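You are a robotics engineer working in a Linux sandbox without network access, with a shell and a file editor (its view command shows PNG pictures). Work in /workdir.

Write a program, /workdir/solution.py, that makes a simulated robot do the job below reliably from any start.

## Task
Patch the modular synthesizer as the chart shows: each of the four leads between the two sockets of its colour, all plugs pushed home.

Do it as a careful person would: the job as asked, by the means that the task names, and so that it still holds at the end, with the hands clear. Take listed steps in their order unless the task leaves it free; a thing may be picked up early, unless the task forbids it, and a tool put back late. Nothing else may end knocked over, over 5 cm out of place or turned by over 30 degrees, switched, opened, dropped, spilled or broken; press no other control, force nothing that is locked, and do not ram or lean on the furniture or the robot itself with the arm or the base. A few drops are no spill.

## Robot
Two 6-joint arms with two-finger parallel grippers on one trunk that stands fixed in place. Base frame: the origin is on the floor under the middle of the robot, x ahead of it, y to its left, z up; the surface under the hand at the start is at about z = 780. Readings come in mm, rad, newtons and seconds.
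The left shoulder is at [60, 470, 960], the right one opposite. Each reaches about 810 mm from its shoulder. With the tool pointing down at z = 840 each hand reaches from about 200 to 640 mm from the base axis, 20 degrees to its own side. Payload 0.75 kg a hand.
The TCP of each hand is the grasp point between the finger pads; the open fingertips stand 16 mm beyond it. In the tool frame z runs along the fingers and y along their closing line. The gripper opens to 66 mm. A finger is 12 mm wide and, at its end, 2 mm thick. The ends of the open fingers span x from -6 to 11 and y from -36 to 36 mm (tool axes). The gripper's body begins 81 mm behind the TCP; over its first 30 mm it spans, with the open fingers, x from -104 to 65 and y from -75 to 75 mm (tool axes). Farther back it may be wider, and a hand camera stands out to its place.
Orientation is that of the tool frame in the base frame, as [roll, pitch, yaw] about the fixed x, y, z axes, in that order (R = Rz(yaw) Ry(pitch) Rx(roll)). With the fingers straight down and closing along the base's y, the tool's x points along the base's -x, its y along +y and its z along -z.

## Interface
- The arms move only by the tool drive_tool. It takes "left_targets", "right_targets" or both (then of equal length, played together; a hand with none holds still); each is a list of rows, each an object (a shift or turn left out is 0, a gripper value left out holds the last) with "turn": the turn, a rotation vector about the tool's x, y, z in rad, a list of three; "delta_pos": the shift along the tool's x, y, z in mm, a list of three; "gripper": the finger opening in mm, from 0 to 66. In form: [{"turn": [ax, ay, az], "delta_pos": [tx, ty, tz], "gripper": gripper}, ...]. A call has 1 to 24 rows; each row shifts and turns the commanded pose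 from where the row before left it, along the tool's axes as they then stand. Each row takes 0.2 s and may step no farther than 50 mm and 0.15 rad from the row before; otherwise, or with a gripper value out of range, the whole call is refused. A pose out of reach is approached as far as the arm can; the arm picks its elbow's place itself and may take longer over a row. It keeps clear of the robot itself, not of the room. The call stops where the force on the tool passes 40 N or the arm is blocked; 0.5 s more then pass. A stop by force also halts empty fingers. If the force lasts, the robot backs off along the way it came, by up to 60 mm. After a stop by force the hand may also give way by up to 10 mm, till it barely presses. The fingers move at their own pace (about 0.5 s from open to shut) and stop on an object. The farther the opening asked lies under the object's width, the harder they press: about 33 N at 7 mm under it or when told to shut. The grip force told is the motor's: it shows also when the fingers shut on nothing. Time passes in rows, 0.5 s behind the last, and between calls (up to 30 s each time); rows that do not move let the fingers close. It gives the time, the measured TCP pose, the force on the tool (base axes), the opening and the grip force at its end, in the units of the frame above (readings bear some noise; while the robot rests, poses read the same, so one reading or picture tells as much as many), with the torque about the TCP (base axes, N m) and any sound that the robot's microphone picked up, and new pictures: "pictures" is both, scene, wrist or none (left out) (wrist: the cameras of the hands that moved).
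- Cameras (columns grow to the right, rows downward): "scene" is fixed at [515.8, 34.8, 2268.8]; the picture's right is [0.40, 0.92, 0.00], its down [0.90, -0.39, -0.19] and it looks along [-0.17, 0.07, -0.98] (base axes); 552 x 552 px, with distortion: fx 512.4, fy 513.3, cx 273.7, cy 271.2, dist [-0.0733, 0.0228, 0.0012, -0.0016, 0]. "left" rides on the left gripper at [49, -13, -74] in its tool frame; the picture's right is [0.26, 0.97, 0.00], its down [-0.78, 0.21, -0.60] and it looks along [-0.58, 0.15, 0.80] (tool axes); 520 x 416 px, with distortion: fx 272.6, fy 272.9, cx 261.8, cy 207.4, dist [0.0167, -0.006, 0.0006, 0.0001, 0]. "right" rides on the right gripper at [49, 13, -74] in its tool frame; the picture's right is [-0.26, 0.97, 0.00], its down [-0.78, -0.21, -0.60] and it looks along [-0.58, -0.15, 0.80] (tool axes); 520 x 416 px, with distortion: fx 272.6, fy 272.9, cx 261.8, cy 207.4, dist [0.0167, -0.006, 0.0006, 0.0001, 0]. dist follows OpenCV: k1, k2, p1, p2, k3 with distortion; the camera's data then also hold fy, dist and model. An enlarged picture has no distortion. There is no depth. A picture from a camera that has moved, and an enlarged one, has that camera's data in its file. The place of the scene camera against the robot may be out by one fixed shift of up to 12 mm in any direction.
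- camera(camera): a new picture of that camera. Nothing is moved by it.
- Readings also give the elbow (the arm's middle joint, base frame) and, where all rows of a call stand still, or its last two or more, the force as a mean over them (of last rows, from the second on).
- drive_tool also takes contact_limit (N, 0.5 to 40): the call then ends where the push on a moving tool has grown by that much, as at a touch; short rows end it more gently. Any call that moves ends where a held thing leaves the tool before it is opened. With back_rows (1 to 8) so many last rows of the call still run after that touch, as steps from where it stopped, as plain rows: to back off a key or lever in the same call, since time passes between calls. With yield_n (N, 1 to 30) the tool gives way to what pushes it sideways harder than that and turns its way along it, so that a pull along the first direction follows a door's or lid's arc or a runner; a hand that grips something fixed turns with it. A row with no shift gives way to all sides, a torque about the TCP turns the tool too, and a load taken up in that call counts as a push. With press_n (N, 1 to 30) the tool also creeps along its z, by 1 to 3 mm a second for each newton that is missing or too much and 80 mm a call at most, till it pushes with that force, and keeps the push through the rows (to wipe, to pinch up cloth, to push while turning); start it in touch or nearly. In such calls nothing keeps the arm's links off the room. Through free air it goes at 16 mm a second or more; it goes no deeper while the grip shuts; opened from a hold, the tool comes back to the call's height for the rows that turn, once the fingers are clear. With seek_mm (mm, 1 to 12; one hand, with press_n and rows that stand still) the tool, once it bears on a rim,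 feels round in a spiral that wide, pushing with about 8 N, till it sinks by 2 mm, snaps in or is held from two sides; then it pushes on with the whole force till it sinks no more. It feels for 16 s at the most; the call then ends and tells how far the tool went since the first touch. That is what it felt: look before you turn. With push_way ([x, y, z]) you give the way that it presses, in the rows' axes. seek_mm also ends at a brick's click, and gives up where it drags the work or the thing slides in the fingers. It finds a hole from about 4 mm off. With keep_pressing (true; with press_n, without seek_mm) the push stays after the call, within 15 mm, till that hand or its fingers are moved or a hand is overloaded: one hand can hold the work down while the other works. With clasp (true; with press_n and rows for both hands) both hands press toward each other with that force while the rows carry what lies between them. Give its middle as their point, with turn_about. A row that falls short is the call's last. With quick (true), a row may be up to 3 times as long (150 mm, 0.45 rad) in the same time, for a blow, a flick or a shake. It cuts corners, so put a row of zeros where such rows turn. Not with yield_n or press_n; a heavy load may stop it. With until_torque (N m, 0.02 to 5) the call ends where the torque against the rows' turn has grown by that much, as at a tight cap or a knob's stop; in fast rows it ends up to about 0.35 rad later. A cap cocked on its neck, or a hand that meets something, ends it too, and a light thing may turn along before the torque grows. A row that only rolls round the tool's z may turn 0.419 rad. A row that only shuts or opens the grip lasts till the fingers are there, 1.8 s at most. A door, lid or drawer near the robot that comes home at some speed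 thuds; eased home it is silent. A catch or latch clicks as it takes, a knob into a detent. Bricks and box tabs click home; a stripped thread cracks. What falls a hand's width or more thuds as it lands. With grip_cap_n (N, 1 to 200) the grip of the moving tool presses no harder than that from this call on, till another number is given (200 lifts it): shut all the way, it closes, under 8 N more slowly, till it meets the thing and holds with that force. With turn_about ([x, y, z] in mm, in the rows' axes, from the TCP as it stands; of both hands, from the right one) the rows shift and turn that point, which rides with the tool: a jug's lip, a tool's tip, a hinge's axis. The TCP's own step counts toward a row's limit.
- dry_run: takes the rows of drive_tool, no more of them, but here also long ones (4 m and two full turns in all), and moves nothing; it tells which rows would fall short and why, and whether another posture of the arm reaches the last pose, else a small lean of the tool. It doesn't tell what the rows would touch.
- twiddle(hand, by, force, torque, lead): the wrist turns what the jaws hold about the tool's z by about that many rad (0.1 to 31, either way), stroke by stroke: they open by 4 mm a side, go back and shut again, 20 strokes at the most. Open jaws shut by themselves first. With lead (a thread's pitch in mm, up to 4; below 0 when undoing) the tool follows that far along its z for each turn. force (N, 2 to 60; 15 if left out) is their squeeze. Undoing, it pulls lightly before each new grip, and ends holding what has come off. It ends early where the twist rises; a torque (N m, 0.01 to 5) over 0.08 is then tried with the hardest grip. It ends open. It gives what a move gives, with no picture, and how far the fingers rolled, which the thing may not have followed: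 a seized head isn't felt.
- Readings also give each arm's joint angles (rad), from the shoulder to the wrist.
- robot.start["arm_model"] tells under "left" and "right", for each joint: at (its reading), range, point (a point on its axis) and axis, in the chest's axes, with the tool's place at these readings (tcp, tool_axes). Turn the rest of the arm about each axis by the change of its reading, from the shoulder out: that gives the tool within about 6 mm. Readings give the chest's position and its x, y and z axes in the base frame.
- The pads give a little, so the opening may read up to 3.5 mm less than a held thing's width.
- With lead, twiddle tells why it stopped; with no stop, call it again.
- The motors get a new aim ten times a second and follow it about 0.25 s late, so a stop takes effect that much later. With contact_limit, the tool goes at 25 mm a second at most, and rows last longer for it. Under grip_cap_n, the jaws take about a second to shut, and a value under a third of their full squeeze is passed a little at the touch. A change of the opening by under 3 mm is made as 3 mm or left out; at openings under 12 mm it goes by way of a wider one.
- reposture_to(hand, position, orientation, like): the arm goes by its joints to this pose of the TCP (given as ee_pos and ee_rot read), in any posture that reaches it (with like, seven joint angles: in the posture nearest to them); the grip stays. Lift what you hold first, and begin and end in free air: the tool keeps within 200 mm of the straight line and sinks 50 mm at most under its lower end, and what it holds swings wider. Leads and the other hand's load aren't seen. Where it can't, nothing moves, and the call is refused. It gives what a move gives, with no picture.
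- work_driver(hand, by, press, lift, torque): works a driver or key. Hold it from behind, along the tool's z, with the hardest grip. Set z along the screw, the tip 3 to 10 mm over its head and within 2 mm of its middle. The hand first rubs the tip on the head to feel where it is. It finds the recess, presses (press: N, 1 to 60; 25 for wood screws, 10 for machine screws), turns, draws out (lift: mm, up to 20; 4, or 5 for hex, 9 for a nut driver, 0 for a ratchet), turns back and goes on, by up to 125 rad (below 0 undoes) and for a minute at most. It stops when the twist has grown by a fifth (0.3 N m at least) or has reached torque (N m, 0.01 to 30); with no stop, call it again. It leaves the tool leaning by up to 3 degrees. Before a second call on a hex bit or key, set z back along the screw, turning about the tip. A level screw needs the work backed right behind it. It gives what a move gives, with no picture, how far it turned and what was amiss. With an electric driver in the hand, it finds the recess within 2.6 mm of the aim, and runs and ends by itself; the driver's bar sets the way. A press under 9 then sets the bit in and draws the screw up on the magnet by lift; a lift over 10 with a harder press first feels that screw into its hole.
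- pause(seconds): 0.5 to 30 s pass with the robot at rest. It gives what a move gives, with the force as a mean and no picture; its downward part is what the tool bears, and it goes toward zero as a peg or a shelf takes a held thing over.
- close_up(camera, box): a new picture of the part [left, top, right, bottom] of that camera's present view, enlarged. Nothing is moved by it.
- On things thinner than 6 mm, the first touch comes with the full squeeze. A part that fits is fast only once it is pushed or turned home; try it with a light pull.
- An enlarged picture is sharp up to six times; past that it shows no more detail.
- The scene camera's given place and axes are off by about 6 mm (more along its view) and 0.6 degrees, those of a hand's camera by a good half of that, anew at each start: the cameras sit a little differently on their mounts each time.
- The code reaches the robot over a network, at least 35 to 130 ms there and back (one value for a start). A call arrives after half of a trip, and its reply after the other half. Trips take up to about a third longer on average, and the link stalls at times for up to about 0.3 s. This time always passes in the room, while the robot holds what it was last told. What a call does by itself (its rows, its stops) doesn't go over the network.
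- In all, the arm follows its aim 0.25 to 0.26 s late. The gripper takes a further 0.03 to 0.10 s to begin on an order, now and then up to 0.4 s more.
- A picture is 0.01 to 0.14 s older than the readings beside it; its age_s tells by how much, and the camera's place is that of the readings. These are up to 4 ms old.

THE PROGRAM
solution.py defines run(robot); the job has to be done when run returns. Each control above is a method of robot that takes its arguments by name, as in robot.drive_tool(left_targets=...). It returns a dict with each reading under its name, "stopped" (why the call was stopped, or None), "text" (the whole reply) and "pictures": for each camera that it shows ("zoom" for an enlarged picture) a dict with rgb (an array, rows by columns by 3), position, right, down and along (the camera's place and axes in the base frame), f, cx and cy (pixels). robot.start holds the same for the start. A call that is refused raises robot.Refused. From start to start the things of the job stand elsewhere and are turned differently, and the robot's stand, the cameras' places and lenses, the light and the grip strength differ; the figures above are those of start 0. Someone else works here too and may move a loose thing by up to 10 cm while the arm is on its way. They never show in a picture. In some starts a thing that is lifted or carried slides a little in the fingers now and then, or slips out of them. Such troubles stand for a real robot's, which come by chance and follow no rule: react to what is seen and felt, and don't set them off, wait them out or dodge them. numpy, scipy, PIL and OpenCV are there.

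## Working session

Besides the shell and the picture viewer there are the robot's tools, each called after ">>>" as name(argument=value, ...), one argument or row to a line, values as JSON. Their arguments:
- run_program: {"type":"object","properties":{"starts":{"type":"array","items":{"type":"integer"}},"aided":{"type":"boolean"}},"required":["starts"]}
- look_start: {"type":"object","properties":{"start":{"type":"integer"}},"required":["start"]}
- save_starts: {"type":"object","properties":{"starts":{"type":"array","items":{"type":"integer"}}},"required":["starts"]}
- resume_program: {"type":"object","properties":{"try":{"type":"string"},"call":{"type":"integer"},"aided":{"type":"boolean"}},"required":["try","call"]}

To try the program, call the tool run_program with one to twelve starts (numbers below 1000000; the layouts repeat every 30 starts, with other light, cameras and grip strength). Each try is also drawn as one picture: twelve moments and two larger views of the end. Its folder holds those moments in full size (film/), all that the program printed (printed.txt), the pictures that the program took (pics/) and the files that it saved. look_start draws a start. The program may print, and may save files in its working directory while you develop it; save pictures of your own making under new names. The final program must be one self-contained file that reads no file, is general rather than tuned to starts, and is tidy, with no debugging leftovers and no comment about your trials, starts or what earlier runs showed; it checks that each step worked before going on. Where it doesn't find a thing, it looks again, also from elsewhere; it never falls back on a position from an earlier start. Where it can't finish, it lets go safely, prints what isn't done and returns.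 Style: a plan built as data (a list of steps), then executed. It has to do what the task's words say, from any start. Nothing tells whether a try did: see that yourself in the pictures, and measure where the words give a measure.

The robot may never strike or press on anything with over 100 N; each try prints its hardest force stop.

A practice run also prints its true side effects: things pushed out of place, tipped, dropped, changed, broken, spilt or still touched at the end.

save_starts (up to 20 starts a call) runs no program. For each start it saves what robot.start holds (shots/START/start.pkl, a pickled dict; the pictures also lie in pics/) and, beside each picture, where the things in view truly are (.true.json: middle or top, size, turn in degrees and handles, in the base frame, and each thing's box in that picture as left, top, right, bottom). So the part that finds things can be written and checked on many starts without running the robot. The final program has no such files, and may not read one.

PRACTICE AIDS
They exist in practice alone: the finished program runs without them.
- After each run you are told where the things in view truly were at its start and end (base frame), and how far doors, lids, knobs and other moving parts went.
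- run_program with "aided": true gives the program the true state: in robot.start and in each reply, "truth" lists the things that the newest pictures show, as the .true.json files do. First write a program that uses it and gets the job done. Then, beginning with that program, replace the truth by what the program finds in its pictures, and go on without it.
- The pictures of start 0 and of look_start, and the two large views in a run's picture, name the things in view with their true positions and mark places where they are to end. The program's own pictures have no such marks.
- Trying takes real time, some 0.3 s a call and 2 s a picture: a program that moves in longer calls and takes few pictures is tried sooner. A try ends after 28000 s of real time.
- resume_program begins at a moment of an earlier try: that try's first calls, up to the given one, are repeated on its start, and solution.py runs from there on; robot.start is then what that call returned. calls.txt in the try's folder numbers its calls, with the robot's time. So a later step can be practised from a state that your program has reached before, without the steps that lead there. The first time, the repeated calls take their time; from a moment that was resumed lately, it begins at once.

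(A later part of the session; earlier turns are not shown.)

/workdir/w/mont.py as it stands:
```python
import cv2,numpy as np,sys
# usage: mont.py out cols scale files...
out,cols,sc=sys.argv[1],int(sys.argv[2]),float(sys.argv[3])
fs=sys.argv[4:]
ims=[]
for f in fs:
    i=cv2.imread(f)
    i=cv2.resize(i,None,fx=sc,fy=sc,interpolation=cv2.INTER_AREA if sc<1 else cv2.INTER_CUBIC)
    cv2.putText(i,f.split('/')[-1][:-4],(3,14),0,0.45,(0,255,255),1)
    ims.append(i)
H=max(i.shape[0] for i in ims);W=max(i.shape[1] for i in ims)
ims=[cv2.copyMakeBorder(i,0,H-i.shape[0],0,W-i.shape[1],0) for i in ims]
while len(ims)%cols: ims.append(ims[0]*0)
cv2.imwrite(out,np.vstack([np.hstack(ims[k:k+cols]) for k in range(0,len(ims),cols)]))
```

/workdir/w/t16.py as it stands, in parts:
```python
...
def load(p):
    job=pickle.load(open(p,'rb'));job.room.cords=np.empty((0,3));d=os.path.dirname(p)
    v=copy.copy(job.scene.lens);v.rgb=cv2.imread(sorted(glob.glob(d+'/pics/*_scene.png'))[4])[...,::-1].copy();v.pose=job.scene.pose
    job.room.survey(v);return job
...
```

>>> run_program(
  starts=[34,44,64,67,99,122,159,134,38,47],
)

```text
start 34: the program ran to its end; ended at 141 s after 78 calls; force stops 0; side effects: none; picture: runs/045_start34/film.png
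truly, at the start (base frame, mm): red patch lead middle [260.0, 381.0, 783.0]; red patch plug middle [273.0, 283.0, 785.0], turned -139.0 degrees; red patch plug middle [314.0, 299.0, 785.0], turned -142.0 degrees; green patch lead middle [425.0, 415.0, 783.0]; green patch plug middle [399.0, 319.0, 785.0], turned -166.0 degrees; green patch plug middle [443.0, 317.0, 785.0], turned -171.0 degrees; yellow patch lead middle [331.0, -294.0, 783.0]; yellow patch plug middle [305.0, -198.0, 785.0], turned -163.0 degrees; yellow patch plug middle [349.0, -197.0, 785.0], turned -150.0 degrees; blue patch lead middle [426.0, -270.0, 783.0]; blue patch plug middle [412.0, -172.0, 785.0], turned -175.0 degrees; blue patch plug middle [456.0, -175.0, 785.0], turned -166.0 degrees; wobble knob middle [413.0, 179.0, 838.0], turned to -0.0 degrees (shut -135.0, open 135.0); output knob middle [395.0, -56.0, 838.0], turned to -0.0 degrees (shut -135.0, open 135.0); oscillator knob middle [408.0, 121.0, 838.0], turned to -0.0 degrees (shut -135.0, open 135.0); envelope knob middle [399.0, 3.0, 838.0], turned to -0.0 degrees (shut -135.0, open 135.0)
truly, at the end (base frame, mm): red patch lead middle [260.0, 381.0, 783.0]; red patch plug middle [273.0, 283.0, 785.0], turned -139.0 degrees; red patch plug middle [314.0, 299.0, 785.0], turned -142.0 degrees; green patch lead middle [425.0, 415.0, 783.0]; green patch plug middle [399.0, 319.0, 785.0], turned -166.0 degrees; green patch plug middle [443.0, 317.0, 785.0], turned -171.0 degrees; yellow patch lead middle [331.0, -294.0, 783.0]; yellow patch plug middle [305.0, -198.0, 785.0], turned -163.0 degrees; yellow patch plug middle [349.0, -197.0, 785.0], turned -150.0 degrees; blue patch lead middle [426.0, -270.0, 783.0];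 blue patch plug middle [412.0, -172.0, 785.0], turned -175.0 degrees; blue patch plug middle [456.0, -175.0, 785.0], turned -166.0 degrees; wobble knob middle [413.0, 179.0, 838.0], turned to -0.0 degrees (shut -135.0, open 135.0); oscillator knob middle [408.0, 121.0, 838.0], turned to -0.0 degrees (shut -135.0, open 135.0); modular synthesizer middle [364.0, 65.0, 806.0], turned -94.0 degrees; output knob middle [395.0, -56.0, 838.0], turned to -0.0 degrees (shut -135.0, open 135.0)
truly, parts that move: wobble knob turns from -135 (shut) to 135 (open) degrees: -0 at the start, -0 to -0 on the way, -0 at the end; output knob turns from -135 (shut) to 135 (open) degrees: -0 at the start, -0 to -0 on the way, -0 at the end; oscillator knob turns from -135 (shut) to 135 (open) degrees: -0 at the start, -0 to -0 on the way, -0 at the end; envelope knob turns from -135 (shut) to 135 (open) degrees: -0 at the start, -0 to -0 on the way, -0 at the end; filter knob turns from -135 (shut) to 135 (open) degrees: -0 at the start, -0 to -0 on the way, -0 at the end; drums channel fader slides from 0 (shut) to 72 (open) mm: 0 at the start, 0 to 0 on the way, 0 at the end; step one button slides from 0 (shut) to 3 (open) mm: -0 at the start, -0 to -0 on the way, -0 at the end; cable test button slides from 0 (shut) to 3 (open) mm: -0 at the start, -0 to -0 on the way, -0 at the end
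find_chart: the chart is not to be seen
find_chart: the chart is not to be seen
find_chart: the chart is not to be seen
find_chart: the chart is not to be seen
Not done: no lead is patched.

start 44: the program ran to its end; ended at 1212 s after 699 calls; force stops 0; side effects: none; picture: runs/045_start44/film.png
truly, at the start (base frame, mm): red patch lead middle [269.0, 359.0, 783.0]; red patch plug middle [258.0, 260.0, 785.0], turned -153.0 degrees; red patch plug middle [301.0, 265.0, 785.0], turned -156.0 degrees; green patch lead middle [458.0, 319.0, 783.0]; green patch plug middle [397.0, 241.0, 785.0], turned 160.0 degrees; green patch plug middle [437.0, 222.0, 785.0], turned 169.0 degrees; yellow patch lead middle [245.0, -225.0, 783.0]; yellow patch plug middle [235.0, -127.0, 785.0], turned -179.0 degrees; yellow patch plug middle [279.0, -132.0, 785.0], turned -176.0 degrees; blue patch lead middle [378.0, -307.0, 783.0]; blue patch plug middle [378.0, -208.0, 785.0], turned 177.0 degrees; blue patch plug middle [421.0, -218.0, 785.0], turned -174.0 degrees; output knob middle [419.0, -111.0, 838.0], turned to -0.0 degrees (shut -135.0, open 135.0); wobble knob middle [428.0, 125.0, 838.0], turned to -0.0 degrees (shut -135.0, open 135.0); oscillator knob middle [426.0, 66.0, 838.0], turned to -0.0 degrees (shut -135.0, open 135.0); envelope knob middle [421.0, -52.0, 838.0], turned to -0.0 degrees (shut -135.0, open 135.0)
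truly, at the end (base frame, mm): red patch lead middle [400.0, 53.0, 916.0]; red patch plug middle [345.0, 55.0, 842.0], turned 109.0 degrees; red patch plug middle [372.0, 23.0, 842.0], turned -180.0 degrees; green patch lead middle [397.0, 76.0, 917.0]; green patch plug middle [377.0, 141.0, 842.0], turned 128.0 degrees; green patch plug middle [342.0, 24.0, 842.0], turned -164.0 degrees; yellow patch lead middle [378.0, -57.0, 933.0]; yellow patch plug middle [368.0, -95.0, 842.0], turned 1.0 degrees; yellow patch plug middle [356.0, -5.0, 842.0], turned -23.0 degrees; blue patch lead middle [343.0, -101.0, 936.0]; blue patch plug middle [339.0, -122.0, 842.0], turned -102.0 degrees; blue patch plug middle [341.0, -63.0, 842.0], turned -35.0 degrees
truly, parts that move: output knob turns from -135 (shut) to 135 (open) degrees: -0 at the start, -0 to -0 on the way, 0 at the end; wobble knob turns from -135 (shut) to 135 (open) degrees: -0 at the start, -0 to -0 on the way, 0 at the end; oscillator knob turns from -135 (shut) to 135 (open) degrees: -0 at the start, -0 to -0 on the way, 0 at the end; envelope knob turns from -135 (shut) to 135 (open) degrees: -0 at the start, -0 to -0 on the way, 0 at the end; filter knob turns from -135 (shut) to 135 (open) degrees: -0 at the start, -0 to -0 on the way, 0 at the end; step four button slides from 0 (shut) to 3 (open) mm: -0 at the start, -0 to -0 on the way, -0 at the end; step three button slides from 0 (shut) to 3 (open) mm: -0 at the start, -0 to -0 on the way, -0 at the end; drums channel fader slides from 0 (shut) to 72 (open) mm: 0 at the start, 0 to 0 on the way, 0 at the end
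patch blue output level: the blue lead is not in the fingers
All four leads are patched, and all plugs were seen to be home.

start 64: the program ran to its end; ended at 1366 s after 762 calls; force stops 0; side effects: none; picture: runs/045_start64/film.png
truly, at the start (base frame, mm): red patch lead middle [260.0, 381.0, 783.0]; red patch plug middle [273.0, 283.0, 785.0], turned -139.0 degrees; red patch plug middle [314.0, 299.0, 785.0], turned -142.0 degrees; green patch lead middle [425.0, 415.0, 783.0]; green patch plug middle [399.0, 319.0, 785.0], turned -166.0 degrees; green patch plug middle [443.0, 317.0, 785.0], turned -171.0 degrees; yellow patch lead middle [331.0, -294.0, 783.0]; yellow patch plug middle [305.0, -198.0, 785.0], turned -163.0 degrees; yellow patch plug middle [349.0, -197.0, 785.0], turned -150.0 degrees; blue patch lead middle [426.0, -270.0, 783.0]; blue patch plug middle [412.0, -172.0, 785.0], turned -175.0 degrees; blue patch plug middle [456.0, -175.0, 785.0], turned -166.0 degrees; output knob middle [395.0, -56.0, 838.0], turned to -0.0 degrees (shut -135.0, open 135.0); envelope knob middle [399.0, 3.0, 838.0], turned to -0.0 degrees (shut -135.0, open 135.0); wobble knob middle [413.0, 179.0, 838.0], turned to -0.0 degrees (shut -135.0, open 135.0); oscillator knob middle [408.0, 120.0, 838.0], turned to -0.0 degrees (shut -135.0, open 135.0)
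truly, at the end (base frame, mm): red patch lead middle [382.0, 117.0, 910.0]; green patch lead middle [366.0, 135.0, 929.0]; green patch plug middle [362.0, 197.0, 842.0], turned 130.0 degrees; yellow patch lead middle [373.0, 9.0, 926.0]; yellow patch plug middle [344.0, -38.0, 842.0], turned 62.0 degrees; yellow patch plug middle [336.0, 52.0, 842.0], turned 1.0 degrees; blue patch lead middle [331.0, -45.0, 934.0]; blue patch plug middle [314.0, -64.0, 842.0], turned -108.0 degrees; blue patch plug middle [319.0, -5.0, 842.0], turned -24.0 degrees
truly, parts that move: output knob turns from -135 (shut) to 135 (open) degrees: -0 at the start, -0 to -0 on the way, -0 at the end; envelope knob turns from -135 (shut) to 135 (open) degrees: -0 at the start, -0 to -0 on the way, -0 at the end; wobble knob turns from -135 (shut) to 135 (open) degrees: -0 at the start, -0 to -0 on the way, -0 at the end; oscillator knob turns from -135 (shut) to 135 (open) degrees: -0 at the start, -0 to -0 on the way, -0 at the end; filter knob turns from -135 (shut) to 135 (open) degrees: -0 at the start, -0 to -0 on the way, -0 at the end; step four button slides from 0 (shut) to 3 (open) mm: -0 at the start, -0 to -0 on the way, -0 at the end; drums channel fader slides from 0 (shut) to 72 (open) mm: 0 at the start, 0 to 0 on the way, 0 at the end; tape channel fader slides from 0 (shut) to 72 (open) mm: 0 at the start, 0 to 0 on the way, 0 at the end
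patch red filter in: a pose was out of reach
All four leads are patched, and all plugs were seen to be home.

start 67: the program ran to its end; ended at 1475 s after 776 calls; force stops 0; side effects: none; picture: runs/045_start67/film.png
truly, at the start (base frame, mm): red patch lead middle [256.0, 209.0, 783.0]; red patch plug middle [247.0, 111.0, 785.0], turned -152.0 degrees; red patch plug middle [290.0, 117.0, 785.0], turned -155.0 degrees; green patch lead middle [400.0, 184.0, 783.0]; green patch plug middle [365.0, 91.0, 785.0], turned -171.0 degrees; green patch plug middle [409.0, 85.0, 785.0], turned -176.0 degrees; yellow patch lead middle [316.0, -459.0, 783.0]; yellow patch plug middle [272.0, -371.0, 785.0], turned -158.0 degrees; yellow patch plug middle [315.0, -360.0, 785.0], turned -156.0 degrees; blue patch lead middle [390.0, -435.0, 783.0]; blue patch plug middle [366.0, -339.0, 785.0], turned -169.0 degrees; blue patch plug middle [410.0, -338.0, 785.0], turned -160.0 degrees; wobble knob middle [388.0, -6.0, 838.0], turned to -0.0 degrees (shut -135.0, open 135.0); oscillator knob middle [392.0, -65.0, 838.0], turned to -0.0 degrees (shut -135.0, open 135.0); filter knob middle [396.0, -124.0, 838.0], turned to -0.0 degrees (shut -135.0, open 135.0); step four button middle [525.0, 47.0, 825.0], slid to -0.0 (shut 0.0, open 3.0)
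truly, at the end (base frame, mm): red patch lead middle [366.0, -79.0, 916.0]; red patch plug middle [313.0, -84.0, 842.0], turned 126.0 degrees; red patch plug middle [343.0, -113.0, 842.0], turned 157.0 degrees; green patch lead middle [342.0, -57.0, 932.0]; green patch plug middle [335.0, 4.0, 842.0], turned 128.0 degrees; green patch plug middle [313.0, -115.0, 842.0], turned 157.0 degrees; yellow patch lead middle [371.0, -185.0, 928.0]; yellow patch plug middle [352.0, -231.0, 842.0], turned 56.0 degrees; yellow patch plug middle [330.0, -143.0, 842.0], turned -33.0 degrees; blue patch lead middle [352.0, -271.0, 901.0]; blue patch plug middle [326.0, -261.0, 842.0], turned -5.0 degrees; blue patch plug middle [321.0, -202.0, 842.0], turned -24.0 degrees; modular synthesizer middle [356.0, -126.0, 806.0], turned -86.0 degrees; envelope knob middle [400.0, -182.0, 838.0], turned to 0.0 degrees (shut -135.0, open 135.0); output knob middle [404.0, -241.0, 838.0], turned to 0.0 degrees (shut -135.0, open 135.0); filter knob middle [396.0, -124.0, 838.0], turned to 0.0 degrees (shut -135.0, open 135.0)
truly, parts that move: wobble knob turns from -135 (shut) to 135 (open) degrees: -0 at the start, -0 to -0 on the way, 0 at the end; oscillator knob turns from -135 (shut) to 135 (open) degrees: -0 at the start, -0 to -0 on the way, 0 at the end; filter knob turns from -135 (shut) to 135 (open) degrees: -0 at the start, -0 to -0 on the way, 0 at the end; step four button slides from 0 (shut) to 3 (open) mm: -0 at the start, -0 to -0 on the way, -0 at the end; output knob turns from -135 (shut) to 135 (open) degrees: -0 at the start, -0 to -0 on the way, 0 at the end; envelope knob turns from -135 (shut) to 135 (open) degrees: -0 at the start, -0 to -0 on the way, 0 at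 the end; step five button slides from 0 (shut) to 3 (open) mm: -0 at the start, -0 to -0 on the way, -0 at the end; drums channel fader slides from 0 (shut) to 72 (open) mm: 0 at the start, 0 to 0 on the way, 0 at the end
calibrate left: the left hand's camera does not find the panel
All four leads are patched, and all plugs were seen to be home.

start 99: the program ran to its end; ended at 1758 s after 919 calls; force stops 0; side effects: none; picture: runs/045_start99/film.png
truly, at the start (base frame, mm): red patch lead middle [358.0, 276.0, 784.0]; red patch plug middle [303.0, 191.0, 785.0], turned 156.0 degrees; red patch plug middle [346.0, 180.0, 785.0], turned 162.0 degrees; green patch lead middle [419.0, 282.0, 784.0]; green patch plug middle [404.0, 188.0, 785.0], turned 10.0 degrees; green patch plug middle [448.0, 183.0, 785.0], turned 8.0 degrees; yellow patch lead middle [333.0, -371.0, 783.0]; yellow patch plug middle [298.0, -278.0, 785.0], turned -164.0 degrees; yellow patch plug middle [342.0, -272.0, 785.0], turned -161.0 degrees; blue patch lead middle [419.0, -371.0, 783.0]; blue patch plug middle [388.0, -277.0, 785.0], turned -164.0 degrees; blue patch plug middle [431.0, -273.0, 785.0], turned -155.0 degrees; wobble knob middle [371.0, 86.0, 838.0], turned to -0.0 degrees (shut -135.0, open 135.0); oscillator knob middle [371.0, 27.0, 838.0], turned to -0.0 degrees (shut -135.0, open 135.0); output knob middle [372.0, -150.0, 838.0], turned to -0.0 degrees (shut -135.0, open 135.0); filter knob middle [372.0, -32.0, 838.0], turned to -0.0 degrees (shut -135.0, open 135.0)
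truly, at the end (base frame, mm): red patch lead middle [357.0, 12.0, 888.0]; red patch plug middle [319.0, -18.0, 842.0], turned 144.0 degrees; green patch lead middle [340.0, 40.0, 920.0]; green patch plug middle [319.0, 100.0, 842.0], turned -144.0 degrees; green patch plug middle [289.0, -19.0, 842.0], turned 140.0 degrees; yellow patch lead middle [351.0, -91.0, 920.0]; yellow patch plug middle [320.0, -136.0, 842.0], turned 78.0 degrees; yellow patch plug middle [305.0, -47.0, 842.0], turned -46.0 degrees; blue patch lead middle [329.0, -120.0, 918.0]; blue patch plug middle [292.0, -164.0, 842.0], turned 114.0 degrees; blue patch plug middle [292.0, -106.0, 842.0], turned 84.0 degrees
truly, parts that move: wobble knob turns from -135 (shut) to 135 (open) degrees: -0 at the start, -0 to -0 on the way, 0 at the end; oscillator knob turns from -135 (shut) to 135 (open) degrees: -0 at the start, -0 to -0 on the way, 0 at the end; output knob turns from -135 (shut) to 135 (open) degrees: -0 at the start, -0 to -0 on the way, 0 at the end; filter knob turns from -135 (shut) to 135 (open) degrees: -0 at the start, -0 to -0 on the way, 0 at the end; envelope knob turns from -135 (shut) to 135 (open) degrees: -0 at the start, -0 to -0 on the way, 0 at the end; tape channel fader slides from 0 (shut) to 72 (open) mm: 0 at the start, 0 to 0 on the way, 0 at the end; keys channel fader slides from 0 (shut) to 72 (open) mm: 0 at the start, 0 to 0 on the way, 0 at the end; spare channel fader slides from 0 (shut) to 72 (open) mm: 0 at the start, 0 to 0 on the way, 0 at the end
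All four leads are patched, and all plugs were seen to be home.

start 122: the program ran to its end; ended at 148 s after 78 calls; force stops 0; side effects: none; picture: runs/045_start122/film.png
truly, at the start (base frame, mm): red patch lead middle [381.0, 191.0, 783.0]; red patch plug middle [362.0, 93.0, 785.0], turned -158.0 degrees; red patch plug middle [406.0, 95.0, 785.0], turned -160.0 degrees; green patch lead middle [467.0, 199.0, 783.0]; green patch plug middle [446.0, 102.0, 785.0], turned -163.0 degrees; green patch plug middle [490.0, 103.0, 785.0], turned -168.0 degrees; yellow patch lead middle [360.0, -480.0, 783.0]; yellow patch plug middle [311.0, -393.0, 785.0], turned -126.0 degrees; yellow patch plug middle [353.0, -381.0, 785.0], turned -153.0 degrees; blue patch lead middle [489.0, -459.0, 783.0]; blue patch plug middle [418.0, -390.0, 785.0], turned -70.0 degrees; blue patch plug middle [455.0, -366.0, 785.0], turned -128.0 degrees; wobble knob middle [461.0, -7.0, 838.0], turned to -0.0 degrees (shut -135.0, open 135.0); oscillator knob middle [467.0, -66.0, 838.0], turned to -0.0 degrees (shut -135.0, open 135.0); filter knob middle [473.0, -124.0, 838.0], turned to -0.0 degrees (shut -135.0, open 135.0); modular synthesizer middle [434.0, -129.0, 806.0], turned -84.0 degrees
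truly, at the end (base frame, mm): red patch lead middle [381.0, 191.0, 783.0]; red patch plug middle [362.0, 93.0, 785.0], turned -158.0 degrees; red patch plug middle [406.0, 95.0, 785.0], turned -160.0 degrees; green patch lead middle [467.0, 199.0, 783.0]; green patch plug middle [446.0, 102.0, 785.0], turned -163.0 degrees; green patch plug middle [490.0, 103.0, 785.0], turned -168.0 degrees; yellow patch lead middle [360.0, -480.0, 783.0]; yellow patch plug middle [311.0, -393.0, 785.0], turned -126.0 degrees; yellow patch plug middle [353.0, -381.0, 785.0], turned -153.0 degrees; blue patch lead middle [489.0, -459.0, 783.0]; blue patch plug middle [418.0, -390.0, 785.0], turned -70.0 degrees; blue patch plug middle [455.0, -366.0, 785.0], turned -128.0 degrees; modular synthesizer middle [434.0, -129.0, 806.0], turned -84.0 degrees; patch chart middle [371.0, 453.0, 835.0], turned -92.0 degrees; envelope knob middle [480.0, -183.0, 838.0], turned to -0.0 degrees (shut -135.0, open 135.0); filter knob middle [473.0, -124.0, 838.0], turned to -0.0 degrees (shut -135.0, open 135.0)
truly, parts that move: wobble knob turns from -135 (shut) to 135 (open) degrees: -0 at the start, -0 to -0 on the way, -0 at the end; oscillator knob turns from -135 (shut) to 135 (open) degrees: -0 at the start, -0 to -0 on the way, -0 at the end; filter knob turns from -135 (shut) to 135 (open) degrees: -0 at the start, -0 to -0 on the way, -0 at the end; output knob turns from -135 (shut) to 135 (open) degrees: -0 at the start, -0 to -0 on the way, -0 at the end; envelope knob turns from -135 (shut) to 135 (open) degrees: -0 at the start, -0 to -0 on the way, -0 at the end; step two button slides from 0 (shut) to 3 (open) mm: -0 at the start, -0 to -0 on the way, -0 at the end; step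 one button slides from 0 (shut) to 3 (open) mm: -0 at the start, -0 to -0 on the way, -0 at the end; wire selector turns from -50 (shut) to 50 (open) degrees: -50 at the start, -50 to -50 on the way, -50 at the end
find_chart: the chart is not to be seen
find_chart: the chart is not to be seen
find_chart: the chart is not to be seen
find_chart: the chart is not to be seen
Not done: no lead is patched.

start 159: the program crashed; ended at 2997 s after 1350 calls; force stops 0; side effects: none; picture: runs/045_start159/film.png
truly, at the start (base frame, mm): red patch lead middle [358.0, 276.0, 784.0]; red patch plug middle [304.0, 191.0, 785.0], turned 156.0 degrees; red patch plug middle [346.0, 179.0, 785.0], turned 162.0 degrees; green patch lead middle [419.0, 281.0, 784.0]; green patch plug middle [404.0, 188.0, 785.0], turned 10.0 degrees; green patch plug middle [448.0, 183.0, 785.0], turned 8.0 degrees; yellow patch lead middle [333.0, -371.0, 783.0]; yellow patch plug middle [298.0, -278.0, 785.0], turned -164.0 degrees; yellow patch plug middle [342.0, -272.0, 785.0], turned -161.0 degrees; blue patch lead middle [419.0, -371.0, 783.0]; blue patch plug middle [387.0, -278.0, 785.0], turned -164.0 degrees; blue patch plug middle [431.0, -273.0, 785.0], turned -155.0 degrees; output knob middle [372.0, -150.0, 838.0], turned to -0.0 degrees (shut -135.0, open 135.0); wobble knob middle [371.0, 86.0, 838.0], turned to -0.0 degrees (shut -135.0, open 135.0); envelope knob middle [372.0, -91.0, 838.0], turned to -0.0 degrees (shut -135.0, open 135.0); oscillator knob middle [371.0, 27.0, 838.0], turned to -0.0 degrees (shut -135.0, open 135.0)
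truly, at the end (base frame, mm): red patch lead middle [347.0, 77.0, 854.0]; red patch plug middle [336.0, 171.0, 786.0], turned 132.0 degrees; red patch plug middle [319.0, -18.0, 842.0], turned 79.0 degrees; green patch lead middle [349.0, 26.0, 903.0]; green patch plug middle [319.0, 99.0, 842.0], turned 105.0 degrees; green patch plug middle [289.0, -19.0, 842.0], turned 86.0 degrees; yellow patch lead middle [346.0, -94.0, 925.0]; yellow patch plug middle [320.0, -137.0, 842.0], turned 62.0 degrees; yellow patch plug middle [305.0, -48.0, 842.0], turned -45.0 degrees; blue patch lead middle [325.0, -121.0, 922.0]; blue patch plug middle [292.0, -165.0, 842.0], turned 104.0 degrees; blue patch plug middle [292.0, -106.0, 842.0], turned 82.0 degrees; wobble knob middle [371.0, 86.0, 838.0], turned to 0.0 degrees (shut -135.0, open 135.0); oscillator knob middle [371.0, 27.0, 838.0], turned to 0.0 degrees (shut -135.0, open 135.0); step four button middle [525.0, 147.0, 825.0], slid to -0.0 (shut 0.0, open 3.0); step three button middle [525.0, 181.0, 825.0], slid to -0.0 (shut 0.0, open 3.0)
truly, parts that move: output knob turns from -135 (shut) to 135 (open) degrees: -0 at the start, -0 to -0 on the way, 0 at the end; wobble knob turns from -135 (shut) to 135 (open) degrees: -0 at the start, -0 to -0 on the way, 0 at the end; envelope knob turns from -135 (shut) to 135 (open) degrees: -0 at the start, -0 to -0 on the way, 0 at the end; oscillator knob turns from -135 (shut) to 135 (open) degrees: -0 at the start, -0 to -0 on the way, 0 at the end; drums channel fader slides from 0 (shut) to 72 (open) mm: 0 at the start, 0 to 0 on the way, 0 at the end; filter knob turns from -135 (shut) to 135 (open) degrees: -0 at the start, -0 to -0 on the way, 0 at the end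; spare channel fader slides from 0 (shut) to 72 (open) mm: 0 at the start, 0 to 0 on the way, 0 at the end; guitar channel fader slides from 0 (shut) to 72 (open) mm: 0 at the start, 0 to 0 on the way, 0 at the end
ers
patch red oscillator out: the red lead is not in the fingers
patch red oscillator out: the red lead is not in the fingers
patch red oscillator out: the red lead is not in the fingers
patch red oscillator out: the red lead is not in the fingers
patch red oscillator out: the red lead is not in the fingers
patch red oscillator out: the red lead is not in the fingers
Traceback (most recent call last):
  File "/workdir/w/lib.py", line 2135, in run
    _run(Counting(robot))
    ~~~~^^^^^^^^^^^^^^^^^
  File "/workdir/w/lib.py", line 2013, in run
    carry_out(job, plan + [("inspect",)])
    ~~~~~~~~~^^^^^^^^^^^^^^^^^^^^^^^^^^^^
  File "/workdir/w/lib.py", line 1997, in carry_out
    done = attempt(job, step)
  File "/workdir/w/lib.py", line 1985, in attempt
    getattr(job, step[0])(*step[1:])
    ~~~~~~~~~~~~~~~~~~~~~^^^^^^^^^^^
  File "/workdir/w/lib.py", line 1937, in patch
    self.plug_in(colour, socket)
    ~~~~~~~~~~~~^^^^^^^^^^^^^^^^
  File "/workdir/w/lib.py", line 2060, in g
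    r=f(*a,**k)
  File "/workdir/w/lib.py", line 1899, in plug_in
    if cost <= bearable or not self.shift(colour, socket, handles, anchor, whim):
                               ~~~~~~~~~~^^^^^^^^^^^^^^^^^^^^^^^^^^^^^^^^^^^^^^^
  File "/workdir/w/lib.py", line 1735, in shift
    held = self.take(grasp, colour)
  File "/workdir/w/lib.py", line 2060, in g
    r=f(*a,**k)
  File "/workdir/w/lib.py", line 1674, in take
    hand.move_by(35 * rising(hand.tool), pace=15)
    ~~~~~~~~~~~~^^^^^^^^^^^^^^^^^^^^^^^^^^^^^^^^^
  File "/workdir/w/lib.py", line 573, in move_by
    self.go(next(q for q in ends if q is not None), pace=pace)
    ~~~~~~~^^^^^^^^^^^^^^^^^^^^^^^^^^^^^^^^^^^^^^^^^^^^^^^^^^^
  File "/workdir/w/lib.py", line 568, in go
    self.follow(self.route(self.joints, end, point, pace), grip)
    ~~~~~~~~~~~^^^^^^^^^^^^^^^^^^^^^^^^^^^^^^^^^^^^^^^^^^^^^^^^^
  File "/workdir/w/lib.py", line 564, in follow
    self.send(aims, grip)
    ~~~~~~~~~^^^^^^^^^^^^
  File "/workdir/w/lib.py", line 539, in send
    reply = self.robot.drive_tool(**{self.side + "_targets": rows[first:first + 24]})
  File "/workdir/w/lib.py", line 2125, in g
    if STATE['calls']>1350: raise RuntimeError('call cap')
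                            ^^^^^^^^^^^^^^^^^^^^^^^^^^^^^^
RuntimeError: call cap

start 134: the program ran to its end; ended at 1557 s after 893 calls; force stops 0; side effects: none; picture: runs/045_start134/film.png
truly, at the start (base frame, mm): red patch lead middle [269.0, 358.0, 783.0]; red patch plug middle [258.0, 260.0, 785.0], turned -153.0 degrees; red patch plug middle [302.0, 265.0, 785.0], turned -156.0 degrees; green patch lead middle [458.0, 319.0, 783.0]; green patch plug middle [397.0, 240.0, 785.0], turned 160.0 degrees; green patch plug middle [437.0, 222.0, 785.0], turned 169.0 degrees; yellow patch lead middle [245.0, -225.0, 783.0]; yellow patch plug middle [235.0, -127.0, 785.0], turned -179.0 degrees; yellow patch plug middle [279.0, -132.0, 785.0], turned -176.0 degrees; blue patch lead middle [377.0, -307.0, 783.0]; blue patch plug middle [378.0, -208.0, 785.0], turned 177.0 degrees; blue patch plug middle [421.0, -218.0, 785.0], turned -174.0 degrees; wobble knob middle [428.0, 125.0, 838.0], turned to -0.0 degrees (shut -135.0, open 135.0); step three button middle [525.0, 231.0, 825.0], slid to -0.0 (shut 0.0, open 3.0); step two button middle [525.0, 265.0, 825.0], slid to -0.0 (shut 0.0, open 3.0); step four button middle [525.0, 197.0, 825.0], slid to -0.0 (shut 0.0, open 3.0)
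truly, at the end (base frame, mm): red patch lead middle [410.0, 53.0, 890.0]; red patch plug middle [372.0, 23.0, 842.0], turned 167.0 degrees; green patch lead middle [379.0, 77.0, 878.0]; green patch plug middle [377.0, 141.0, 842.0], turned 103.0 degrees; yellow patch lead middle [380.0, -55.0, 933.0]; yellow patch plug middle [368.0, -95.0, 842.0], turned 33.0 degrees; yellow patch plug middle [356.0, -6.0, 842.0], turned -10.0 degrees; blue patch lead middle [344.0, -99.0, 937.0]; blue patch plug middle [339.0, -122.0, 842.0], turned -75.0 degrees; blue patch plug middle [341.0, -63.0, 842.0], turned -36.0 degrees
truly, parts that move: wobble knob turns from -135 (shut) to 135 (open) degrees: -0 at the start, -0 to -0 on the way, 0 at the end; step three button slides from 0 (shut) to 3 (open) mm: -0 at the start, -0 to -0 on the way, -0 at the end; step two button slides from 0 (shut) to 3 (open) mm: -0 at the start, -0 to -0 on the way, -0 at the end; step four button slides from 0 (shut) to 3 (open) mm: -0 at the start, -0 to -0 on the way, -0 at the end; output knob turns from -135 (shut) to 135 (open) degrees: -0 at the start, -0 to -0 on the way, 0 at the end; envelope knob turns from -135 (shut) to 135 (open) degrees: -0 at the start, -0 to -0 on the way, 0 at the end; filter knob turns from -135 (shut) to 135 (open) degrees: -0 at the start, -0 to -0 on the way, 0 at the end; oscillator knob turns from -135 (shut) to 135 (open) degrees: -0 at the start, -0 to -0 on the way, 0 at the end
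patch green filter sweep: the pin does not find the socket
All four leads are patched, and all plugs were seen to be home.

start 38: the program ran to its end; ended at 1390 s after 717 calls; force stops 0; side effects: none; picture: runs/045_start38/film.png
truly, at the start (base frame, mm): red patch lead middle [477.0, 245.0, 783.0]; red patch plug middle [445.0, 152.0, 785.0], turned -166.0 degrees; red patch plug middle [489.0, 147.0, 785.0], turned -168.0 degrees; green patch lead middle [627.0, 215.0, 783.0]; green patch plug middle [555.0, 147.0, 785.0], turned 159.0 degrees; green patch plug middle [592.0, 123.0, 785.0], turned -73.0 degrees; yellow patch lead middle [415.0, -427.0, 783.0]; yellow patch plug middle [434.0, -330.0, 785.0], turned 164.0 degrees; yellow patch plug middle [474.0, -348.0, 785.0], turned 175.0 degrees; blue patch lead middle [572.0, -428.0, 783.0]; blue patch plug middle [525.0, -341.0, 785.0], turned -120.0 degrees; blue patch plug middle [567.0, -329.0, 785.0], turned -146.0 degrees; wobble knob middle [577.0, 31.0, 838.0], turned to -0.0 degrees (shut -135.0, open 135.0); oscillator knob middle [573.0, -28.0, 838.0], turned to -0.0 degrees (shut -135.0, open 135.0); output knob middle [563.0, -205.0, 838.0], turned to -0.0 degrees (shut -135.0, open 135.0); modular synthesizer middle [530.0, -84.0, 806.0], turned -93.0 degrees
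truly, at the end (base frame, mm): red patch lead middle [550.0, -38.0, 909.0]; green patch lead middle [483.0, 28.0, 867.0]; green patch plug middle [525.0, 48.0, 842.0], turned -89.0 degrees; yellow patch lead middle [535.0, -144.0, 929.0]; yellow patch plug middle [512.0, -188.0, 842.0], turned 50.0 degrees; yellow patch plug middle [502.0, -98.0, 842.0], turned -24.0 degrees; blue patch lead middle [523.0, -186.0, 922.0]; blue patch plug middle [482.0, -214.0, 842.0], turned 105.0 degrees; blue patch plug middle [486.0, -155.0, 842.0], turned -27.0 degrees
truly, parts that move: wobble knob turns from -135 (shut) to 135 (open) degrees: -0 at the start, -0 to -0 on the way, 0 at the end; oscillator knob turns from -135 (shut) to 135 (open) degrees: -0 at the start, -0 to -0 on the way, 0 at the end; output knob turns from -135 (shut) to 135 (open) degrees: -0 at the start, -0 to -0 on the way, 0 at the end; envelope knob turns from -135 (shut) to 135 (open) degrees: -0 at the start, -0 to -0 on the way, 0 at the end; filter knob turns from -135 (shut) to 135 (open) degrees: -0 at the start, -0 to -0 on the way, 0 at the end; step five button slides from 0 (shut) to 3 (open) mm: -0 at the start, -0 to -0 on the way, -0 at the end; step four button slides from 0 (shut) to 3 (open) mm: -0 at the start, -0 to -0 on the way, -0 at the end; step three button slides from 0 (shut) to 3 (open) mm: -0 at the start, -0 to -0 on the way, -0 at the end
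All four leads are patched, and all plugs were seen to be home.

start 47: the program ran to its end; ended at 1211 s after 723 calls; force stops 0; side effects: none; picture: runs/045_start47/film.png
truly, at the start (base frame, mm): red patch lead middle [459.0, 311.0, 783.0]; red patch plug middle [420.0, 221.0, 785.0], turned -168.0 degrees; red patch plug middle [464.0, 212.0, 785.0], turned 175.0 degrees; green patch lead middle [524.0, 324.0, 783.0]; green patch plug middle [513.0, 226.0, 785.0], turned -64.0 degrees; green patch plug middle [556.0, 231.0, 785.0], turned -155.0 degrees; yellow patch lead middle [486.0, -342.0, 783.0]; yellow patch plug middle [434.0, -258.0, 785.0], turned -153.0 degrees; yellow patch plug middle [476.0, -244.0, 785.0], turned -151.0 degrees; blue patch lead middle [638.0, -338.0, 783.0]; blue patch plug middle [566.0, -271.0, 785.0], turned -136.0 degrees; blue patch plug middle [602.0, -246.0, 785.0], turned -127.0 degrees; wobble knob middle [550.0, 96.0, 838.0], turned to -0.0 degrees (shut -135.0, open 135.0); oscillator knob middle [553.0, 37.0, 838.0], turned to -0.0 degrees (shut -135.0, open 135.0); modular synthesizer middle [516.0, -23.0, 806.0], turned -87.0 degrees; filter knob middle [556.0, -21.0, 838.0], turned to -0.0 degrees (shut -135.0, open 135.0)
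truly, at the end (base frame, mm): red patch lead middle [529.0, 26.0, 912.0]; red patch plug middle [474.0, 20.0, 842.0], turned 114.0 degrees; green patch lead middle [512.0, 45.0, 928.0]; green patch plug middle [498.0, 108.0, 842.0], turned 125.0 degrees; green patch plug middle [473.0, -11.0, 842.0], turned 179.0 degrees; yellow patch lead middle [528.0, -80.0, 928.0]; yellow patch plug middle [508.0, -128.0, 842.0], turned 80.0 degrees; yellow patch plug middle [489.0, -39.0, 842.0], turned -11.0 degrees; blue patch lead middle [461.0, -139.0, 916.0]; blue patch plug middle [479.0, -98.0, 842.0], turned 44.0 degrees; blue patch plug middle [482.0, -157.0, 842.0], turned 120.0 degrees
truly, parts that move: wobble knob turns from -135 (shut) to 135 (open) degrees: -0 at the start, -0 to -0 on the way, -0 at the end; oscillator knob turns from -135 (shut) to 135 (open) degrees: -0 at the start, -0 to -0 on the way, -0 at the end; filter knob turns from -135 (shut) to 135 (open) degrees: -0 at the start, -0 to -0 on the way, -0 at the end; output knob turns from -135 (shut) to 135 (open) degrees: -0 at the start, -0 to -0 on the way, -0 at the end; envelope knob turns from -135 (shut) to 135 (open) degrees: -0 at the start, -0 to -0 on the way, -0 at the end; step five button slides from 0 (shut) to 3 (open) mm: -0 at the start, -0 to -0 on the way, -0 at the end; spare channel fader slides from 0 (shut) to 72 (open) mm: 0 at the start, 0 to 0 on the way, 0 at the end; guitar channel fader slides from 0 (shut) to 72 (open) mm: 0 at the start, 0 to 0 on the way, 0 at the end
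All four leads are patched, and all plugs were seen to be home.
```

```bash
cd /workdir; grep -n "locate" runs/045_start34/log.txt | head -16; grep -n "locate" runs/045_start122/log.txt | head -16; ls runs/045_start34/pics/*.png | head -18 | tr '\n' ' '; python w/mont.py /tmp/m.png 4 0.75 $(ls runs/045_start34/pics/*.png | sed -n '8,9p;10p;12p;14p;16p') $(ls runs/045_start122/pics/*.png | sed -n '8,9p;10p;12p;14p;16p'); for k in 34 122; do python -c "
import json
for t in json.load(open('shots/$k/pics/000_scene.true.json')):
    if 'chart' in str(t): print(t)
" ; done
```

```text
1:  locate panel 0.80 [366.84  55.88 830.  ]
2:  locate panel 0.76 [369.54  56.13 830.  ]
3:  locate 32 [ -2.31 -20.06   4.85] [ 0.33  0.12 -1.37]
4:  locate chart 0.47 [1204.13  225.67  835.  ]
5:  locate chart 0.49 [1205.89  233.37  835.  ]
6:  locate chart 0.44 [855.86 386.41 835.  ]
7:  locate chart 0.33 [969.21 416.33 835.  ]
8:  locate chart 0.40 [1180.96 -115.12  835.  ]
9:  locate chart 0.16 [1247.15  -23.76  835.  ]
10:  locate chart 0.50 [1218.76  250.17  835.  ]
11:  locate chart 0.17 [1244.57  282.51  835.  ]
12:  locate chart 0.39 [1188.06   35.13  835.  ]
13:  locate chart 0.32 [1298.21  -72.82  835.  ]
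15:  locate chart 0.46 [1204.14  225.65  835.  ]
16:  locate chart 0.49 [1205.01  232.14  835.  ]
17:  locate chart 0.30 [245.84 432.18 835.  ]
1:  locate panel 0.89 [ 439.4  -118.16  830.  ]
2:  locate panel 0.85 [ 442.07 -114.87  830.  ]
3:  locate 39 [ 10.47   7.91 -12.21] [-0.86  0.3  -0.83]
4:  locate chart 0.34 [-416.01  286.14  835.  ]
5:  locate chart 0.34 [-428.34  283.7   835.  ]
6:  locate chart 0.54 [252.17 131.11 835.  ]
7:  locate chart 0.23 [324.26 192.06 835.  ]
8:  locate chart 0.40 [152.46 429.52 835.  ]
9:  locate chart 0.19 [ 80.64 368.56 835.  ]
10:  locate chart 0.36 [1231.81  423.6   835.  ]
11:  locate chart 0.12 [1255.27  498.67  835.  ]
12:  locate chart 0.38 [ -38.2  -229.07  835.  ]
13:  locate chart 0.34 [ -32.76 -242.81  835.  ]
15:  locate chart 0.35 [-435.4   269.86  835.  ]
16:  locate chart 0.34 [-438.39  271.98  835.  ]
17:  locate chart 0.55 [249.55 129.15 835.  ]
runs/045_start34/pics/000_left.png runs/045_start34/pics/000_right.png runs/045_start34/pics/000_scene.png runs/045_start34/pics/004_scene.png runs/045_start34/pics/005_zoom.png runs/045_start34/pics/006_zoom.png runs/045_start34/pics/007_zoom.png runs/045_start34/pics/008_scene.png runs/045_start34/pics/009_zoom.png runs/045_start34/pics/011_left.png runs/045_start34/pics/014_zoom.png runs/045_start34/pics/016_left.png runs/045_start34/pics/019_zoom.png runs/045_start34/pics/021_right.png runs/045_start34/pics/024_zoom.png runs/045_start34/pics/027_right.png runs/045_start34/pics/029_zoom.png runs/045_start34/pics/031_scene.png 
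```

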